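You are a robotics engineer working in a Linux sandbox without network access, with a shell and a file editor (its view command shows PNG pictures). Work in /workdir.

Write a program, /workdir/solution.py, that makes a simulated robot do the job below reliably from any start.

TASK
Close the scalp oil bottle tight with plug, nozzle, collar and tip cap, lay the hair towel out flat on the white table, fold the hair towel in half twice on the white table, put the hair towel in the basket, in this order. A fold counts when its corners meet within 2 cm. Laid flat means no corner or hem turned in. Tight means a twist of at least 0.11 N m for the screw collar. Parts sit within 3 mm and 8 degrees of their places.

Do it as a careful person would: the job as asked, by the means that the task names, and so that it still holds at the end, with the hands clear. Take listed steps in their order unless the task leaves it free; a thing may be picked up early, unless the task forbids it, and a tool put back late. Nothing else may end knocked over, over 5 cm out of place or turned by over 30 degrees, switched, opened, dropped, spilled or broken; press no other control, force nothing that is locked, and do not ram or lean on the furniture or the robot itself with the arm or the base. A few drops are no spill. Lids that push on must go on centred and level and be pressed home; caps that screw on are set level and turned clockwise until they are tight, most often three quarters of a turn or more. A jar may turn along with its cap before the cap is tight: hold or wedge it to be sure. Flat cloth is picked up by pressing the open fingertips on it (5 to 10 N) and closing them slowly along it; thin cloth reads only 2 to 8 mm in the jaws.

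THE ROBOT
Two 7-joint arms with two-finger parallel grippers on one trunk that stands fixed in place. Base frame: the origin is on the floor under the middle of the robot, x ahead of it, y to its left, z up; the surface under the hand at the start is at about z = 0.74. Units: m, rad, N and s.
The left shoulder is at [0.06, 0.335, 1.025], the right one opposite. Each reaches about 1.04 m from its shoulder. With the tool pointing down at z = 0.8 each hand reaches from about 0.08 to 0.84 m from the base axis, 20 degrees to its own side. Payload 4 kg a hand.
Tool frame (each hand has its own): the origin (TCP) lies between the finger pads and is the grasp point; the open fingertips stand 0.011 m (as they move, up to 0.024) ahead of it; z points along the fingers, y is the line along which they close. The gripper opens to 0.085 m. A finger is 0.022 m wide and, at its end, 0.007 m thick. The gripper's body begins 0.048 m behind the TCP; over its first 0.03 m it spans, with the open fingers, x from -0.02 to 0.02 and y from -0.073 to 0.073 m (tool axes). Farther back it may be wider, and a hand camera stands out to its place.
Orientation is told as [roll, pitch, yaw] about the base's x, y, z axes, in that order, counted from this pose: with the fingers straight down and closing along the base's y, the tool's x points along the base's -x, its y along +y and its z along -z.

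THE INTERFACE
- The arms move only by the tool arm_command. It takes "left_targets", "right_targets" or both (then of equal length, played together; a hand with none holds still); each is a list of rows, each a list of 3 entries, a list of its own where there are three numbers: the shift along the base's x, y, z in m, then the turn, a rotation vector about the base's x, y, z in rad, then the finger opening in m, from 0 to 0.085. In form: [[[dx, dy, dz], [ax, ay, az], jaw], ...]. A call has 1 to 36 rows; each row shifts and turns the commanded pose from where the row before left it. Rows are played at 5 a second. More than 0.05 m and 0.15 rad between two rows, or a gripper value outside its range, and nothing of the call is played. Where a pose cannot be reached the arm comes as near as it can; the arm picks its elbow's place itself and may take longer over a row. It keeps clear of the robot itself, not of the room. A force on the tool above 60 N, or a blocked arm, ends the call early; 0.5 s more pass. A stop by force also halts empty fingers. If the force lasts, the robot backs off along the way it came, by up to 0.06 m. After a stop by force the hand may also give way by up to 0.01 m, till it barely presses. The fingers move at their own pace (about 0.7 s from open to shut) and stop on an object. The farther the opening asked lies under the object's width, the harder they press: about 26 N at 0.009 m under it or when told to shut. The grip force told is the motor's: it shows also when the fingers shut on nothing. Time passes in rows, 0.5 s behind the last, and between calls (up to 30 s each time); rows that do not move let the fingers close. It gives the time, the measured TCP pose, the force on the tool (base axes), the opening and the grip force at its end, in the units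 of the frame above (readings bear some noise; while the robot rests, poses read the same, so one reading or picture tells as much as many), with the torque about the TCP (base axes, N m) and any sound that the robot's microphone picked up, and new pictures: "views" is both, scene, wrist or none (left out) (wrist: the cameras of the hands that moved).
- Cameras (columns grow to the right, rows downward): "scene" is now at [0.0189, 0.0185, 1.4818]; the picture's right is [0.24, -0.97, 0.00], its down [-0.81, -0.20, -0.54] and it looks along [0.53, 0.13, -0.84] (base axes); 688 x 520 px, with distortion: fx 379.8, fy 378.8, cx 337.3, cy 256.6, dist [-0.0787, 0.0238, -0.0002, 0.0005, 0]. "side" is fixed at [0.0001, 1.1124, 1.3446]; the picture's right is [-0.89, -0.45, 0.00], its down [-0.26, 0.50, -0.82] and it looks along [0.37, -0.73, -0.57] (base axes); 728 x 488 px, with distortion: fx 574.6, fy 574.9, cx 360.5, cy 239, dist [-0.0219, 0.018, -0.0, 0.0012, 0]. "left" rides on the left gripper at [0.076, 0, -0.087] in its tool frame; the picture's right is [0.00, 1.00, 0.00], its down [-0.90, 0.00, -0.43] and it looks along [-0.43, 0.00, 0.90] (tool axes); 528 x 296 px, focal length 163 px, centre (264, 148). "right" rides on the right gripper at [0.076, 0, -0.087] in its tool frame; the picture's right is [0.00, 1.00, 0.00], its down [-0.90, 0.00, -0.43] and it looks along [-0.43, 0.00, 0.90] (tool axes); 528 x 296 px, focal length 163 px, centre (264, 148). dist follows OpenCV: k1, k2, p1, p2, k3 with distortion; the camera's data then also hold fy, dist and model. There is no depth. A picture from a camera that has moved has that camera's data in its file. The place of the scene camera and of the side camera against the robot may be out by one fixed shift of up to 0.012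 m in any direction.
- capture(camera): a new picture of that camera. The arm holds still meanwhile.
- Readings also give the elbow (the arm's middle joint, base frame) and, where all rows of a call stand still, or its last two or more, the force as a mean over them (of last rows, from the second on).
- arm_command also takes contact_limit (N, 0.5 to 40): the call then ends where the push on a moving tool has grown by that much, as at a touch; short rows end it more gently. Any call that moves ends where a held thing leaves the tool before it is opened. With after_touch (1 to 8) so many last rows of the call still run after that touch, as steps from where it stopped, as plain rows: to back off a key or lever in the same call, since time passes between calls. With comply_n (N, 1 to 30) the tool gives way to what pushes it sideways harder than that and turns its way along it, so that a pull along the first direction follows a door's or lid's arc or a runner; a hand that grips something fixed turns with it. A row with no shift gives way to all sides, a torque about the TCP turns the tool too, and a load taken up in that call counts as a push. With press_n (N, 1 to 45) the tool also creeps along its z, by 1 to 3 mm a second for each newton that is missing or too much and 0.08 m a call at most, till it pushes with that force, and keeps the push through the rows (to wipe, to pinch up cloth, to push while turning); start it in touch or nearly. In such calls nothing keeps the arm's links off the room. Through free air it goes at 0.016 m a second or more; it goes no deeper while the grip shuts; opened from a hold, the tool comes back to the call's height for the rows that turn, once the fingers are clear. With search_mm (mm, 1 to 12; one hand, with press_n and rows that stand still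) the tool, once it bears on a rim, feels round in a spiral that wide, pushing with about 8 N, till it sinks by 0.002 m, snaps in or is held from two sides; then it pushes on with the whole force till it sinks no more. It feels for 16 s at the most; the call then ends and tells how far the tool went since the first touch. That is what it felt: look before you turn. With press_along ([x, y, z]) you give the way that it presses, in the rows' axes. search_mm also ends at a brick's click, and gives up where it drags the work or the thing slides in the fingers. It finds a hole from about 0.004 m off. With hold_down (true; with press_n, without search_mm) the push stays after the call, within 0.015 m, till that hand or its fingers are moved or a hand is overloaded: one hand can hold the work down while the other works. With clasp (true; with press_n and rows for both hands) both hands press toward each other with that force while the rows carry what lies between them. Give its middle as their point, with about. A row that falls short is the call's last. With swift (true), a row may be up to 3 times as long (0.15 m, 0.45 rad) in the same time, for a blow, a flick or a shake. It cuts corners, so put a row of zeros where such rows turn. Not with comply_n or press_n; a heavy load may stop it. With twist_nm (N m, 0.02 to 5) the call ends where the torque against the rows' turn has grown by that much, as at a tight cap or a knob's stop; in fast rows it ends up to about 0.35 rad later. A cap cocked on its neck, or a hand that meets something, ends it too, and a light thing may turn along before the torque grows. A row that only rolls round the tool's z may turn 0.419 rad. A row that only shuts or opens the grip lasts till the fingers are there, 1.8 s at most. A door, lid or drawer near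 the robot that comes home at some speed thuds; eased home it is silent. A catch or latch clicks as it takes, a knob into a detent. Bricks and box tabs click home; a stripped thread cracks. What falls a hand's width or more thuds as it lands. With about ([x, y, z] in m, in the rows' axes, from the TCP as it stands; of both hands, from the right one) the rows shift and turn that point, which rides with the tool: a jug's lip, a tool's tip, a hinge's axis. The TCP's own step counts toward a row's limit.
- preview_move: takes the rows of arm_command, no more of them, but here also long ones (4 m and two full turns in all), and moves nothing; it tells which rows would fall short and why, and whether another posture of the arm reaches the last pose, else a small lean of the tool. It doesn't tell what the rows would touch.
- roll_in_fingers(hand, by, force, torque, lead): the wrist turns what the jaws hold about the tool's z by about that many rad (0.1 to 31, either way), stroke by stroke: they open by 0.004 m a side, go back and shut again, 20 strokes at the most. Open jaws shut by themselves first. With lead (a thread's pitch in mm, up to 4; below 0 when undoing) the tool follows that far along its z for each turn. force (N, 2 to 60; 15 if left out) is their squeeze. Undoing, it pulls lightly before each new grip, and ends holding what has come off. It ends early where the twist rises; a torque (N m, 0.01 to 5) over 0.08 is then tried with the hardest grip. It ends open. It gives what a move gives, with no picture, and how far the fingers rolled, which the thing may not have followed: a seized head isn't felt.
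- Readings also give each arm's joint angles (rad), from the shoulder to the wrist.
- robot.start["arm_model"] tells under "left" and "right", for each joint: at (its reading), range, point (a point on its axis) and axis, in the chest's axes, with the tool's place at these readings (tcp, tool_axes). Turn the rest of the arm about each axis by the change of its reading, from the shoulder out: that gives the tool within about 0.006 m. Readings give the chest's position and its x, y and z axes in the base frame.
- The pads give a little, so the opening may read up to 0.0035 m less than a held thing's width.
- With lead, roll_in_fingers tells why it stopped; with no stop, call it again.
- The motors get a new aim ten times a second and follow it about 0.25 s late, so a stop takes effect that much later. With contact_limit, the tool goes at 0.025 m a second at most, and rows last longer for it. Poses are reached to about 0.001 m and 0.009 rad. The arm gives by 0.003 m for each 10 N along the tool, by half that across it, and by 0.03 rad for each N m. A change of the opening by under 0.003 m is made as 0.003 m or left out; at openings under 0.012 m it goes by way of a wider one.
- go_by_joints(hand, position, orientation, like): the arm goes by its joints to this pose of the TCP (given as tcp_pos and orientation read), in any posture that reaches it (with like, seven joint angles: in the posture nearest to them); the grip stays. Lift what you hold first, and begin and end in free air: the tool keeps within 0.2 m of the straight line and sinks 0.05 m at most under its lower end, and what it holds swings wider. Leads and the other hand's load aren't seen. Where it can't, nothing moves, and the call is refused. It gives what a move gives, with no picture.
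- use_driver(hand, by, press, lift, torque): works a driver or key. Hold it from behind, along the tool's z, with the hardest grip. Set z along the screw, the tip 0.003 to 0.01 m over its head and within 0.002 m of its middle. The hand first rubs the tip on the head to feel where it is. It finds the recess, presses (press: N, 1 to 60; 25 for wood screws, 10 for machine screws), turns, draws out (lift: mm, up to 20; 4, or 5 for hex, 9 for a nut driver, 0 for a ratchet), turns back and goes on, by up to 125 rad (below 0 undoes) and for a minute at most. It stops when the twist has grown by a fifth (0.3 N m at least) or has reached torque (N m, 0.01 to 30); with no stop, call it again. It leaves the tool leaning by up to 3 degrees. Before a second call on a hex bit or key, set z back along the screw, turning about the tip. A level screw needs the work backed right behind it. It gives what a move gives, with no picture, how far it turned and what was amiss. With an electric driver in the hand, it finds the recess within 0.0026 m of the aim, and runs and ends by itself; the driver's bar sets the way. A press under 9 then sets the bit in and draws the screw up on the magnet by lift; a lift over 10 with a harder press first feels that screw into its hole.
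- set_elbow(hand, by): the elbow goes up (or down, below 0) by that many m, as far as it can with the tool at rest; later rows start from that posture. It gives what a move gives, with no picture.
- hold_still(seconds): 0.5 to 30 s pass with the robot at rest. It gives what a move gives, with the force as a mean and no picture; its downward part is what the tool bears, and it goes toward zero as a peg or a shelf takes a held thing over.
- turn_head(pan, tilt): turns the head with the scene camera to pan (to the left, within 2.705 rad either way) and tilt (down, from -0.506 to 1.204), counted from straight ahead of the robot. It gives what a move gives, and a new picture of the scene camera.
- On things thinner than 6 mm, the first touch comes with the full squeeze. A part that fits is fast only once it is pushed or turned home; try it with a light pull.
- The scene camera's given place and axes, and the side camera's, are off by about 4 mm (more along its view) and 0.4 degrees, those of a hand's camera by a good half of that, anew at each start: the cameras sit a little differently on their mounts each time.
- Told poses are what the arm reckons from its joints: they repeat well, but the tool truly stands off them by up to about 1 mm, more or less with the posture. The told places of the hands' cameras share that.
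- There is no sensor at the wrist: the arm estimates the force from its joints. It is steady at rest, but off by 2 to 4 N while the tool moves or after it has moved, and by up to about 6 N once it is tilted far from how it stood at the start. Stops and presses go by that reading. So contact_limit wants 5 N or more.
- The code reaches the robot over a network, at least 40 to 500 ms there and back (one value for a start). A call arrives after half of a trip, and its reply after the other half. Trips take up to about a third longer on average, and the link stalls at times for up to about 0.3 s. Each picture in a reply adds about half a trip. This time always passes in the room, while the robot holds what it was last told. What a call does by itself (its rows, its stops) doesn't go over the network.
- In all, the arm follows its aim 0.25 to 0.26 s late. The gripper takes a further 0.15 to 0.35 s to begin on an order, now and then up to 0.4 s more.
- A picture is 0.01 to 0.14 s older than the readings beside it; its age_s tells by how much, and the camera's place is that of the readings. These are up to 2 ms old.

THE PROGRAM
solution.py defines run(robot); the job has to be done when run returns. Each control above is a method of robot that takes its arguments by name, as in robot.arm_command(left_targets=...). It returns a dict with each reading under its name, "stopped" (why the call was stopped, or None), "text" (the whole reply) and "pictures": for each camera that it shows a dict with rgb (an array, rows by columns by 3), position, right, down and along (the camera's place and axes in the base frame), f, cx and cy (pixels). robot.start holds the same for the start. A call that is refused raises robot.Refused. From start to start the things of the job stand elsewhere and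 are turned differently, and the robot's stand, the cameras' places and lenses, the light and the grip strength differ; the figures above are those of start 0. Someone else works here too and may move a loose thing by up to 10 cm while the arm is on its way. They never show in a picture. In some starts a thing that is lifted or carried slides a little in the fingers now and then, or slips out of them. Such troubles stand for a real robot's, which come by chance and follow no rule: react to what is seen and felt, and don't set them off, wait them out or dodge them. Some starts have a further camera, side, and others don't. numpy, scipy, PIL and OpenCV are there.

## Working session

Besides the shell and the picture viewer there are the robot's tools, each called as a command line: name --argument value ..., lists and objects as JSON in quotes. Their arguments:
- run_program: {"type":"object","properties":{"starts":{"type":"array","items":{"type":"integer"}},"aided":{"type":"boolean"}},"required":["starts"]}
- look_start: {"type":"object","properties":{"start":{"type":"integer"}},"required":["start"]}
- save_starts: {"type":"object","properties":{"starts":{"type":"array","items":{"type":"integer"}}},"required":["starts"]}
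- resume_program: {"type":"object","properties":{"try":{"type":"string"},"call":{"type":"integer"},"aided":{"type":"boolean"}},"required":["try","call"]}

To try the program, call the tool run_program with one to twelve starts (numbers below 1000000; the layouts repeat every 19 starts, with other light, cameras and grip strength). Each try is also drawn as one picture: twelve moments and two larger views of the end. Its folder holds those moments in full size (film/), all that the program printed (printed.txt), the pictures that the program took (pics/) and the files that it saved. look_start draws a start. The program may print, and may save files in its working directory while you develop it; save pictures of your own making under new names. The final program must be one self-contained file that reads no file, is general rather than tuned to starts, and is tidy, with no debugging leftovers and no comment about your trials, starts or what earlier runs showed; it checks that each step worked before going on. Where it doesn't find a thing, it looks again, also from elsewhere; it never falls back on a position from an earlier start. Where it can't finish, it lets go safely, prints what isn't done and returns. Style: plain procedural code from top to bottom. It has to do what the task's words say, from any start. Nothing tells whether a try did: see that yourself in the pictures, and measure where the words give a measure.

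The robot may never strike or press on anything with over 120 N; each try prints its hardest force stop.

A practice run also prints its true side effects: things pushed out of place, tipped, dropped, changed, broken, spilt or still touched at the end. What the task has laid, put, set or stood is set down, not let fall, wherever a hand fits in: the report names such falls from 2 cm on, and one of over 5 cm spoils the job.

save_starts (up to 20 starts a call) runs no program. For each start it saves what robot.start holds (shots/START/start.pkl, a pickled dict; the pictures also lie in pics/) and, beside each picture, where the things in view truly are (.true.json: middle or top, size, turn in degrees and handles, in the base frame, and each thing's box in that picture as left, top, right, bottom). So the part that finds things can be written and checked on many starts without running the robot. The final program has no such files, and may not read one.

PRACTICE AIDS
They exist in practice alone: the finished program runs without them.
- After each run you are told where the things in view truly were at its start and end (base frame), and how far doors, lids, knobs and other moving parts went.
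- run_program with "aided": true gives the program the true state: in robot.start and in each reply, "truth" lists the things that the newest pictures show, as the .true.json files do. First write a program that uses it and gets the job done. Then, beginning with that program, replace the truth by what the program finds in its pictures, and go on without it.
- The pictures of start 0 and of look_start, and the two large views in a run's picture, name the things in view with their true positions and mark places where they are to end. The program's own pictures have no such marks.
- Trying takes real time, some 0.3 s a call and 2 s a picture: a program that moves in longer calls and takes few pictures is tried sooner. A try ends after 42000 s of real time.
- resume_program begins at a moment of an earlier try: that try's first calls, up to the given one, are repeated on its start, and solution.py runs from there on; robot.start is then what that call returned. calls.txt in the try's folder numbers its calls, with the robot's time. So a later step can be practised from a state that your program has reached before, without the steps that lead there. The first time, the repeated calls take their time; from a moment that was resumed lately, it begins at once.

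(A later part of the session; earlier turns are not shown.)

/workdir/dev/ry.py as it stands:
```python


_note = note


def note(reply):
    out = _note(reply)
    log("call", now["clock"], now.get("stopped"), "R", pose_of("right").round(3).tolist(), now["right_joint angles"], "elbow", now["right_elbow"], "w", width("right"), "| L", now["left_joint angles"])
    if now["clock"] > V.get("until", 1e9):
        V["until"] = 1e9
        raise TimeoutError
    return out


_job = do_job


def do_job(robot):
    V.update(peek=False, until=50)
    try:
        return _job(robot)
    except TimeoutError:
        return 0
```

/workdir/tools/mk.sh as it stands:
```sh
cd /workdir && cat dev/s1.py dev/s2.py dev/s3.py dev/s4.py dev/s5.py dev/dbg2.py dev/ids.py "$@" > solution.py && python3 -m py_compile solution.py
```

```bash
cd /workdir; ls tools dev; grep -h "SHORT 41.7" runs/062_start201/log.txt; cat dev/dbg2.py
```

```text
dev:
b0.py
b1.py
b2.py
b3.py
b4.py
base.py
base_029.py
cal.py
cl.py
dbg.py
dbg2.py
e1.py
e2.py
e3.py
e4.py
e5.py
e5lib.py
e6.py
e7.py
e7lib.py
e8.py
find.py
ids.py
r1.py
r2.py
r3.py
rb.py
rf.py
rr.py
rt.py
ru.py
rv.py
rw.py
rx.py
ry.py
s1.py
s2.py
s3.py
s4.py
s4_059.py
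s5.py
see.py
solution_054.py
solution_061.py
towel.py
towel_029.py
towel_old.py
x1.py
x2.py
x3.py
x4.py
x5.py
x6.py
x7.py

tools:
final.py
folds.py
layouts.json
looks.py
mk.sh
mock.py
mock2.py
mont.py
ortho.py
pic.py
smoke.py
sub.py
summ.py
t1.py
t10.py
t11.py
t12.py
t13.py
t14.py
t15.py
t16.py
t17.py
t18.py
t19.py
t2.py
t20.py
t21.py
t22.py
t23.py
t24.py
t25.py
t26.py
t27.py
t28.py
t29.py
t3.py
t30.py
t31.py
t32.py
t33.py
t34.py
t35.py
t36.py
t37.py
t38.py
t39.py
t4.py
t40.py
t41.py
t5.py
t6.py
t7.py
t8.py
t9.py
undef.py
var.sh
SHORT 41.7 right [0.33, 0.156, 0.788, -2.075, 1.299, -0.716] [0.016, -0.033, 0.142, -0.101, -0.122, 0.06] [0.129, 1.822, -1.58, 2.525, 3.065, 1.621, -1.464] right hand out of reach, approached as far as the arm can: row 13 (row 13: joint 4, 5 at its end (1 is at the shoulder); short by 0.01 m and 0.035 rad)


import time
T0 = time.time()
V = {"peek": True, "miss": {}, "thumb": False, "beyond1": (0.037, 0.047), "land1": ((0.075, 0.135), (0.03, 0.09), (0, 0.062)), "sweep1": None,
     "pinch2": (0.06, 11, 0.034, 0.06), "depth2": 0.014, "off2": ((0.0057, 0.0064), (0.026, 0.031)), "land2": ((0.06, 0.1), (0.03, 0.07), (0.008, 0.052), (0, 0.043)),
     "pinch4": (0.066, 15, 0.047, 0.24), "land4": ((0.155, 0.074), (0.165, 0.064)), "depth4": 0.018, "lead": 0.002, "wait": 9, "shift": 0.0115, "meet": 0.0185, "slant": 0.43, "bias": 0.002, "back2": 0.003}
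LOG = open("log.txt", "w")
known = {}
count = [0]


def log(*what):
    print(*what, file=LOG, flush=True)


def brief(reply):
    return [l[:200] for l in reply.get("text", "").split("\n") if l and not any(l.startswith(k) for k in ("clock", "left_", "right_", "chest", "head", "left joints", "right joints"))]


def truth(name):
    return next((t for t in now.get("truth") or [] if name in t["name"]), None)


def watch(reply):
    if reply.get("stopped"):
        log("STOP", reply["clock"], reply["stopped"], *brief(reply))
    elif any("heard" in l for l in brief(reply)):
        log("SOUND", reply["clock"], *brief(reply))
    if not reply.get("pictures"):
        now["truth"] = None
    if time.time() - T0 > V.get("cap", 1e9):
        V["cap"] = 1e9
        raise TimeoutError("dev cap")


def shortfall(at, options):
    for hand, goal in at.items():
        miss = pose_of(hand) - goal
        if not now["stopped"] and (np.linalg.norm(miss[:3]) > 0.006 or np.linalg.norm(miss[3:]) > 0.05):
            log("SHORT", now["clock"], hand, goal.round(3).tolist(), miss.round(3).tolist(), now[hand + "_joint angles"], *brief(now))


def show(tag, *hands):
    for hand in hands:
        log(tag, "t", now["clock"], "r", round(time.time() - T0), hand[0], pose_of(hand).round(4).tolist(), "F", now[hand + "_force"], "w", now[hand + "_width"], now[hand + "_finger_force"], *brief(now))


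def measured(name, xy, share, coloured=None):
    key = {"bottle": "scalp oil bottle", "closed bottle": "collar", "cap": "tip cap"}.get(name.replace("top ", ""), name.replace("top ", ""))
    t = truth(key)
    log("measured", name, now["clock"], xy.round(4), "share", round(share, 2), coloured, t and ("err", ((xy - t["centre"][:2]) * 1000).round(1).tolist(), "z", t["centre"][2]))


def corners(tag):
    t = truth("hair towel")
    log("  ", tag, now["clock"], t and (np.array(t["own_corners"]) * 1000).round().astype(int).tolist(), t and t["lies_open"], "top", t and t["top_z"])
    return t and np.array(t["own_corners"])


def carried(hold, options):
    log("carry", now["clock"], [(pose_of(hand).round(3).tolist(), width(hand), now[hand + "_force"]) for hand in hold])
    if options.get("views"):
        corners("carried")


def seen(outline, picture, middle, z):
    count[0] += 1
    steps = np.arange(-0.4, 0.4, CELL)
    xy = np.stack(np.meshgrid(middle[0] - steps, middle[1] - steps, indexing="ij"), -1)
    im = np.nan_to_num(sample(picture, xy, z)).clip(0, 255).astype(np.uint8)[..., ::-1].copy()
    px = lambda p: tuple(int(round(v)) for v in ((middle - p[:2] + 0.4) / CELL)[::-1])
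    c = corners("look %d" % count[0])
    if outline is not None:
        for tip in tips_of(outline):
            cv2.circle(im, px(tip["xy"]), 4, (0, 0, 255), 1)
        log("   quad", (four_corners(outline) * 1000).round().astype(int).tolist(), "tips", [(t["xy"].round(3).tolist(), round(float(t["angle"]), 2)) for t in tips_of(outline)], "hems", [(round(h["body"], 1), round(float(h["flaw"]), 3)) for h in straight_hems(outline)])
    if c is not None:
        for p in c:
            cv2.circle(im, px(p), 2, (255, 0, 255), -1)
    cv2.imwrite("look%02d.png" % count[0], im)


def peek(robot, tag, name):
    key = {"bottle": "scalp oil bottle", "closed bottle": "scalp oil bottle", "cap": "tip cap"}.get(name, name)
    t = next((t for t in robot.capture(camera="left").get("truth") or [] if key in t["name"]), None) if V["peek"] else None
    log("peek", tag, name, now["clock"], width("left"), t and ((t["centre"] - tcp("left") + [0, 0, grip_height(name) - ROUND[name]["height"] / 2 if "bottle" not in name else grip_height(name) - .05]) * 1000).round(1), t and t["tilt"])




def where(robot, camera, goal=None):
    t = next((t for t in robot.capture(camera=camera).get("truth") or [] if "scalp oil bottle" in t["name"]), None) if V["peek"] else None
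    log("where", camera, now["clock"], goal, t and t["centre"], t and t["tilt"])
```

```bash
cd /workdir; cat runs/061_start200/calls.txt | cut -c1-200; cat runs/061_start200/printed.txt; ls runs/061_start200/pics | tr '\n' ' '
```

```text
1 5.8 s arm_command
2 10.4 s arm_command
3 15.3 s arm_command
4 17.5 s arm_command
5 18.3 s arm_command
6 20.1 s arm_command
7 21.3 s arm_command
8 24.7 s arm_command
9 25.4 s arm_command
10 26.8 s arm_command
11 28.2 s arm_command
12 29.7 s arm_command
13 31.1 s arm_command
14 37.9 s arm_command
15 38.9 s arm_command
16 40.5 s arm_command
17 42.8 s arm_command
18 43.5 s arm_command
19 46.5 s arm_command
20 48.3 s arm_command
21 49.1 s arm_command
22 50.4 s arm_command
23 51.4 s arm_command
24 55.0 s arm_command
25 55.7 s arm_command
26 57.4 s arm_command
27 58.6 s arm_command
28 60.8 s arm_command
29 62.4 s arm_command
30 63.7 s arm_command
31 65.2 s arm_command
32 68.4 s arm_command
33 70.2 s arm_command
34 71.0 s arm_command
35 72.3 s arm_command
36 73.3 s arm_command
37 77.0 s arm_command
38 77.8 s arm_command
39 79.6 s arm_command
40 80.7 s arm_command
41 82.7 s arm_command
42 83.7 s arm_command
43 85.0 s arm_command
44 91.6 s arm_command
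45 93.4 s arm_command
46 94.2 s arm_command
47 96.0 s arm_command
48 97.0 s arm_command
49 103.9 s arm_command
50 104.7 s arm_command
51 108.3 s arm_command
52 109.5 s arm_command
53 178.7 s roll_in_fingers
54 179.4 s arm_command
55 180.6 s arm_command
56 183.1 s arm_command
57 185.6 s arm_command
58 187.4 s arm_command
59 188.1 s arm_command
60 189.5 s arm_command
61 190.4 s arm_command
62 193.4 s arm_command
63 194.1 s arm_command
64 195.7 s arm_command
65 196.8 s arm_command
66 199.0 s arm_command
67 201.0 s arm_command
68 201.8 s arm_command
69 203.2 s arm_command
70 204.7 s arm_command
71 210.0 s arm_command
72 215.2 s arm_command
73 217.0 s arm_command
74 217.7 s arm_command
75 219.4 s arm_command
76 220.3 s arm_command
77 224.0 s arm_command
78 224.7 s arm_command
79 226.2 s arm_command
80 227.3 s arm_command
81 228.5 s arm_command
82 232.0 s arm_command
83 237.0 s arm_command
84 238.6 s arm_command
85 247.2 s arm_command
86 248.1 s arm_command
87 254.4 s arm_command
88 256.1 s arm_command
89 263.9 s arm_command
90 267.4 s arm_command
91 268.8 s arm_command
92 270.1 s arm_command
93 277.3 s arm_command
94 280.1 s arm_command
95 281.7 s arm_command
96 286.2 s arm_command
97 287.2 s arm_command
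98 292.4 s arm_command
99 294.9 s arm_command
100 301.0 s arm_command
101 302.6 s arm_command
102 304.1 s arm_command
103 307.2 s arm_command
104 310.4 s arm_command
105 312.0 s arm_command
106 316.9 s arm_command
107 317.9 s arm_command
108 323.7 s arm_command
109 325.4 s arm_command
110 333.2 s arm_command
111 335.3 s arm_command
112 337.9 s arm_command
113 340.1 s arm_command
114 343.2 s arm_command
115 346.6 s arm_command
116 349.4 s set_elbow
117 353.3 s arm_command
118 354.9 s arm_command
119 360.2 s arm_command
120 361.2 s arm_command
121 364.8 s arm_command
122 366.6 s arm_command
123 373.3 s arm_command
124 374.8 s arm_command
125 377.1 s arm_command
126 381.2 s arm_command
127 384.9 s set_elbow
128 388.8 s arm_command
129 392.4 s arm_command
130 394.1 s arm_command
131 402.2 s arm_command
132 403.3 s arm_command
133 408.2 s arm_command
134 409.9 s arm_command
135 417.7 s arm_command
136 419.1 s arm_command
137 423.3 s arm_command
138 424.9 s arm_command
139 426.2 s arm_command
140 429.5 s arm_command
141 434.8 s arm_command
142 437.1 s arm_command
143 442.3 s arm_command
144 443.8 s arm_command
145 446.3 s arm_command
146 450.1 s arm_command
147 454.0 s arm_command
148 455.5 s arm_command
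149 460.4 s arm_command
150 462.5 s arm_command
151 466.1 s arm_command
152 470.6 s arm_command
153 472.0 s arm_command
154 478.0 s arm_command
155 479.1 s arm_command
156 485.3 s arm_command
157 487.0 s arm_command
158 493.3 s arm_command
159 495.9 s arm_command
160 497.2 s arm_command
161 500.6 s arm_command
162 502.6 s arm_command
163 506.0 s arm_command
164 507.7 s arm_command
165 511.7 s arm_command
166 512.5 s arm_command
167 513.4 s arm_command
168 514.2 s arm_command
169 519.0 s go_by_joints
170 519.7 s arm_command
171 525.0 s arm_command
172 525.8 s arm_command
173 528.4 s arm_command
174 529.6 s arm_command
175 530.5 s arm_command
176 531.8 s arm_command
177 532.6 s arm_command
178 533.4 s arm_command
179 534.7 s arm_command
180 535.5 s arm_command
181 536.9 s arm_command
182 537.7 s arm_command
183 538.6 s arm_command
184 539.9 s arm_command
185 540.7 s arm_command
186 542.1 s arm_command
187 542.9 s arm_command
188 543.6 s arm_command
189 544.9 s arm_command
190 545.8 s arm_command
191 547.1 s arm_command
192 547.9 s arm_command
193 548.7 s arm_command
194 549.9 s arm_command
195 550.8 s arm_command
196 552.2 s arm_command
197 552.9 s arm_command
198 553.7 s arm_command
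199 555.0 s arm_command
200 555.8 s arm_command
201 557.2 s arm_command
202 558.0 s arm_command
203 558.7 s arm_command
204 560.0 s arm_command
205 560.9 s arm_command
206 562.2 s arm_command
207 563.0 s arm_command
208 563.8 s arm_command
209 565.0 s arm_command
210 565.9 s arm_command
211 567.3 s arm_command
212 568.1 s arm_command
213 568.8 s arm_command
214 570.1 s arm_command
215 576.3 s go_by_joints
216 577.1 s arm_command
217 582.4 s arm_command
218 583.1 s arm_command
219 583.9 s arm_command
220 584.6 s arm_command
221 591.5 s go_by_joints
222 592.3 s arm_command
223 595.3 s arm_command
224 596.0 s arm_command
225 596.8 s arm_command
226 598.2 s arm_command
227 599.7 s arm_command
228 601.2 s arm_command
229 604.3 s arm_command
230 608.5 s arm_command
231 609.3 s arm_command
232 610.0 s arm_command
233 611.3 s arm_command
234 617.1 s go_by_joints
235 617.9 s arm_command
236 622.3 s arm_command
237 623.1 s arm_command
238 623.9 s arm_command
The left arm keeps its posture: it found no way there; nothing moved
The left arm keeps its posture: it found no way there; nothing moved
The left arm keeps its posture: it found no way there; nothing moved
The left arm keeps its posture: it found no way there; nothing moved
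The left arm keeps its posture: it found no way there; nothing moved
The left arm keeps its posture: it found no way there; nothing moved
The left arm keeps its posture: it found no way there; nothing moved
The left arm keeps its posture: it found no way there; nothing moved
Not done: lay the towel out flat, fold it twice, put it in the basket.
000_left.json 000_left.png 000_right.json 000_right.png 000_scene.json 000_scene.png 000_side.json 000_side.png 001_left.json 001_left.png 001_right.json 001_right.png 003_left.json 003_left.png 004_left.json 004_left.png 017_left.json 017_left.png 020_left.json 020_left.png 023_left.json 023_left.png 025_left.json 025_left.png 040_left.json 040_left.png 041_left.json 041_left.png 055_left.json 055_left.png 056_left.json 056_left.png 073_left.json 073_left.png 074_left.json 074_left.png 088_left.json 088_left.png 092_left.json 092_left.png 103_left.json 103_left.png 103_right.json 103_right.png 104_left.json 104_left.png 117_left.json 117_left.png 117_right.json 117_right.png 118_left.json 118_left.png 118_right.json 118_right.png 129_left.json 129_left.png 129_right.json 129_right.png 130_left.json 130_left.png 130_right.json 130_right.png 141_left.json 141_left.png 141_right.json 141_right.png 145_left.json 145_left.png 145_right.json 145_right.png 158_left.json 158_left.png 158_right.json 158_right.png 159_left.json 159_left.png 159_right.json 159_right.png 166_left.json 166_left.png 166_right.json 166_right.png 167_left.json 167_left.png 167_right.json 167_right.png 171_left.json 171_left.png 171_right.json 171_right.png 172_left.json 172_left.png 172_right.json 172_right.png 177_left.json 177_left.png 177_right.json 177_right.png 181_left.json 181_left.png 181_right.json 181_right.png 183_left.json 183_left.png 184_left.json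 184_left.png 184_right.json 184_right.png 185_right.json 185_right.png 195_left.json 195_left.png 195_right.json 195_right.png 196_left.json 196_left.png 196_right.json 196_right.png 197_left.json 197_left.png 197_right.json 197_right.png 198_left.json 198_left.png 198_right.json 198_right.png 199_left.json 199_left.png 203_left.json 203_left.png 203_right.json 203_right.png 205_left.json 205_left.png 205_right.json 205_right.png 206_left.json 206_left.png 209_left.json 209_left.png 209_right.json 209_right.png 211_left.json 211_left.png 211_right.json 211_right.png 212_left.json 212_left.png 215_left.json 215_left.png 215_right.json 215_right.png 217_left.json 217_left.png 217_right.json 217_right.png 218_left.json 218_left.png 221_left.json 221_left.png 221_right.json 221_right.png 224_left.json 224_left.png 224_right.json 224_right.png 225_left.json 225_left.png 228_left.json 228_left.png 228_right.json 228_right.png 230_left.json 230_left.png 230_right.json 230_right.png 231_left.json 231_left.png 234_left.json 234_left.png 234_right.json 234_right.png 236_left.json 236_left.png 236_right.json 236_right.png 237_left.json 237_left.png 240_left.json 240_left.png 240_right.json 240_right.png 242_left.json 242_left.png 242_right.json 242_right.png 243_left.json 243_left.png 246_left.json 246_left.png 246_right.json 246_right.png 248_left.json 248_left.png 248_right.json 248_right.png 249_left.json 249_left.png 252_left.json 252_left.png 252_right.json 252_right.png 254_left.json 254_left.png 254_right.json 254_right.png 255_left.json 255_left.png 259_left.json 259_left.png 259_right.json 259_right.png 261_left.json 261_left.png 261_right.json 261_right.png 262_left.json 262_left.png 265_left.json 265_left.png 265_right.json 265_right.png 267_left.json 267_left.png 267_right.json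 267_right.png 268_left.json 268_left.png 275_left.json 275_left.png 275_right.json 275_right.png 276_left.json 276_left.png 279_left.json 279_left.png 279_right.json 279_right.png 281_left.json 281_left.png 281_right.json 281_right.png 282_left.json 282_left.png 
```

```bash
cd /workdir
cat tools/final.py; cat tools/var.sh; cat dev/rr.py; cat dev/rx.py; cat dev/ids.py | cut -c1-200 | head -20; sed -i 's/until=50/until=46/' dev/ry.py; sh tools/mk.sh dev/ry.py
```

```text
import re
src=''.join(open('/workdir/dev/s%d.py'%i).read() for i in range(1,6))
out=''.join(l for l in src.splitlines(True) if not re.match(r'\s*(log|show|watch|shortfall|measured|carried|seen|peek|where|corners)\(',l))
out=re.sub(r'\n{4,}','\n\n\n',out)
compile(out,'s','exec'); assert 'V[' not in out and 'truth' not in out
open('/workdir/solution.py','w').write(out)
# var.sh wrapper 'V.update args'
cd /workdir; echo "V.update($2)" > /tmp/var.py; sh tools/mk.sh dev/rr.py $1 /tmp/var.py; date


def restore(robot):
    for hand in HANDS:
        picture = robot.start["pictures"][hand]
        whites[hand], mounts[hand] = table_colour(picture["rgb"]), mount_error(picture)
    note(robot.start)
    b = np.array(V["basket"])
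    place.update(edge=b[0] - 0.19, basket=(b, 0.0), towel=b + [0.06, 0.327])


def state(tag):
    t = truth("hair towel")
    if t:
        c = np.array(t["own_corners"]) * 1000
        c = c[V["order"]]
        d = c[:, :2] - c[0, :2]
        print(tag, "L1", c[0, :2].round().astype(int).tolist(), "x", d[1:, 0].round().astype(int).tolist(), "y", d[1:, 1].round().astype(int).tolist(), "z", (c[:, 2] - 740).round().astype(int).tolist(), "= %.0f" % np.linalg.norm(d[:, None] - d, axis=2).max(), "top", t["top_z"])


def snap(robot, tag, hand="right"):
    note(robot.capture(camera=hand))
    cv2.imwrite("s_%s.png" % tag, now["pictures"][hand]["rgb"].clip(0, 255).astype(np.uint8)[..., ::-1])
    state(tag)


def profile(robot, tag, xy):
    """The near side seen from low and in front."""
    pose = upright(xy + [0.01, 0], TABLE + 0.06, 0.0)
    move(robot, "right", shifted(pose, dz=0.06), pose, jaw=OPEN)
    snap(robot, tag)
    move(robot, "right", shifted(pose, dz=0.06))


_job, _pinch, _let_go, _meet = do_job, pinch, let_go, corners_meet
BITES = ((0.064, 0.015), (0.068, 0.019), (0.066, 0.017))


def close_bottle(robot):
    return True


def glance(robot, tag):
    if V.get("late"):
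        note(robot.capture(camera="right"))
        corners("%s %s tcp %s w %s" % (tag, V["late"], (tcp("right") * 1000).round().tolist(), width("right")))


def pinch(robot, grips, yaws, layers):
    V["late"] = {1: None, 2: "F2", 4: "S%d" % round(100 * V["slant"])}[layers]
    out = _pinch(robot, grips, yaws, layers)
    glance(robot, "PINCHED")
    return out


def let_go(robot, hands, sweep=None):
    glance(robot, "LANDED")
    _let_go(robot, hands, sweep)
    glance(robot, "LEFT")


def corners_meet(robot, outline):
    log("MEET", _meet(robot, outline))
    return True


def do_job(robot):
    k = start_id(robot) % 3
    V.update(cap=3300, peek=False, pinch2=(BITES[k][0], 11, 0.034, 0.06), depth2=BITES[k][1])
    log("START", k)
    try:
        return _job(robot)
    except TimeoutError:
        log("CAP")
        return 0
IDS = {0: [0.4956, 0.5236], 1: [0.4213, 0.3453], 2: [0.3773, 0.4407], 3: [0.5092, 0.4599], 4: [0.4589, 0.5895], 5: [0.4398, 0.6105], 6: [0.3798, 0.4988], 7: [0.424, 0.4887], 8: [0.4046, 0.463], 9: [0.

def start_id(robot):
    p = np.array(robot.start["left_tcp_pos"][:2])
    return min(IDS, key=lambda i: np.linalg.norm(p - IDS[i]))
```

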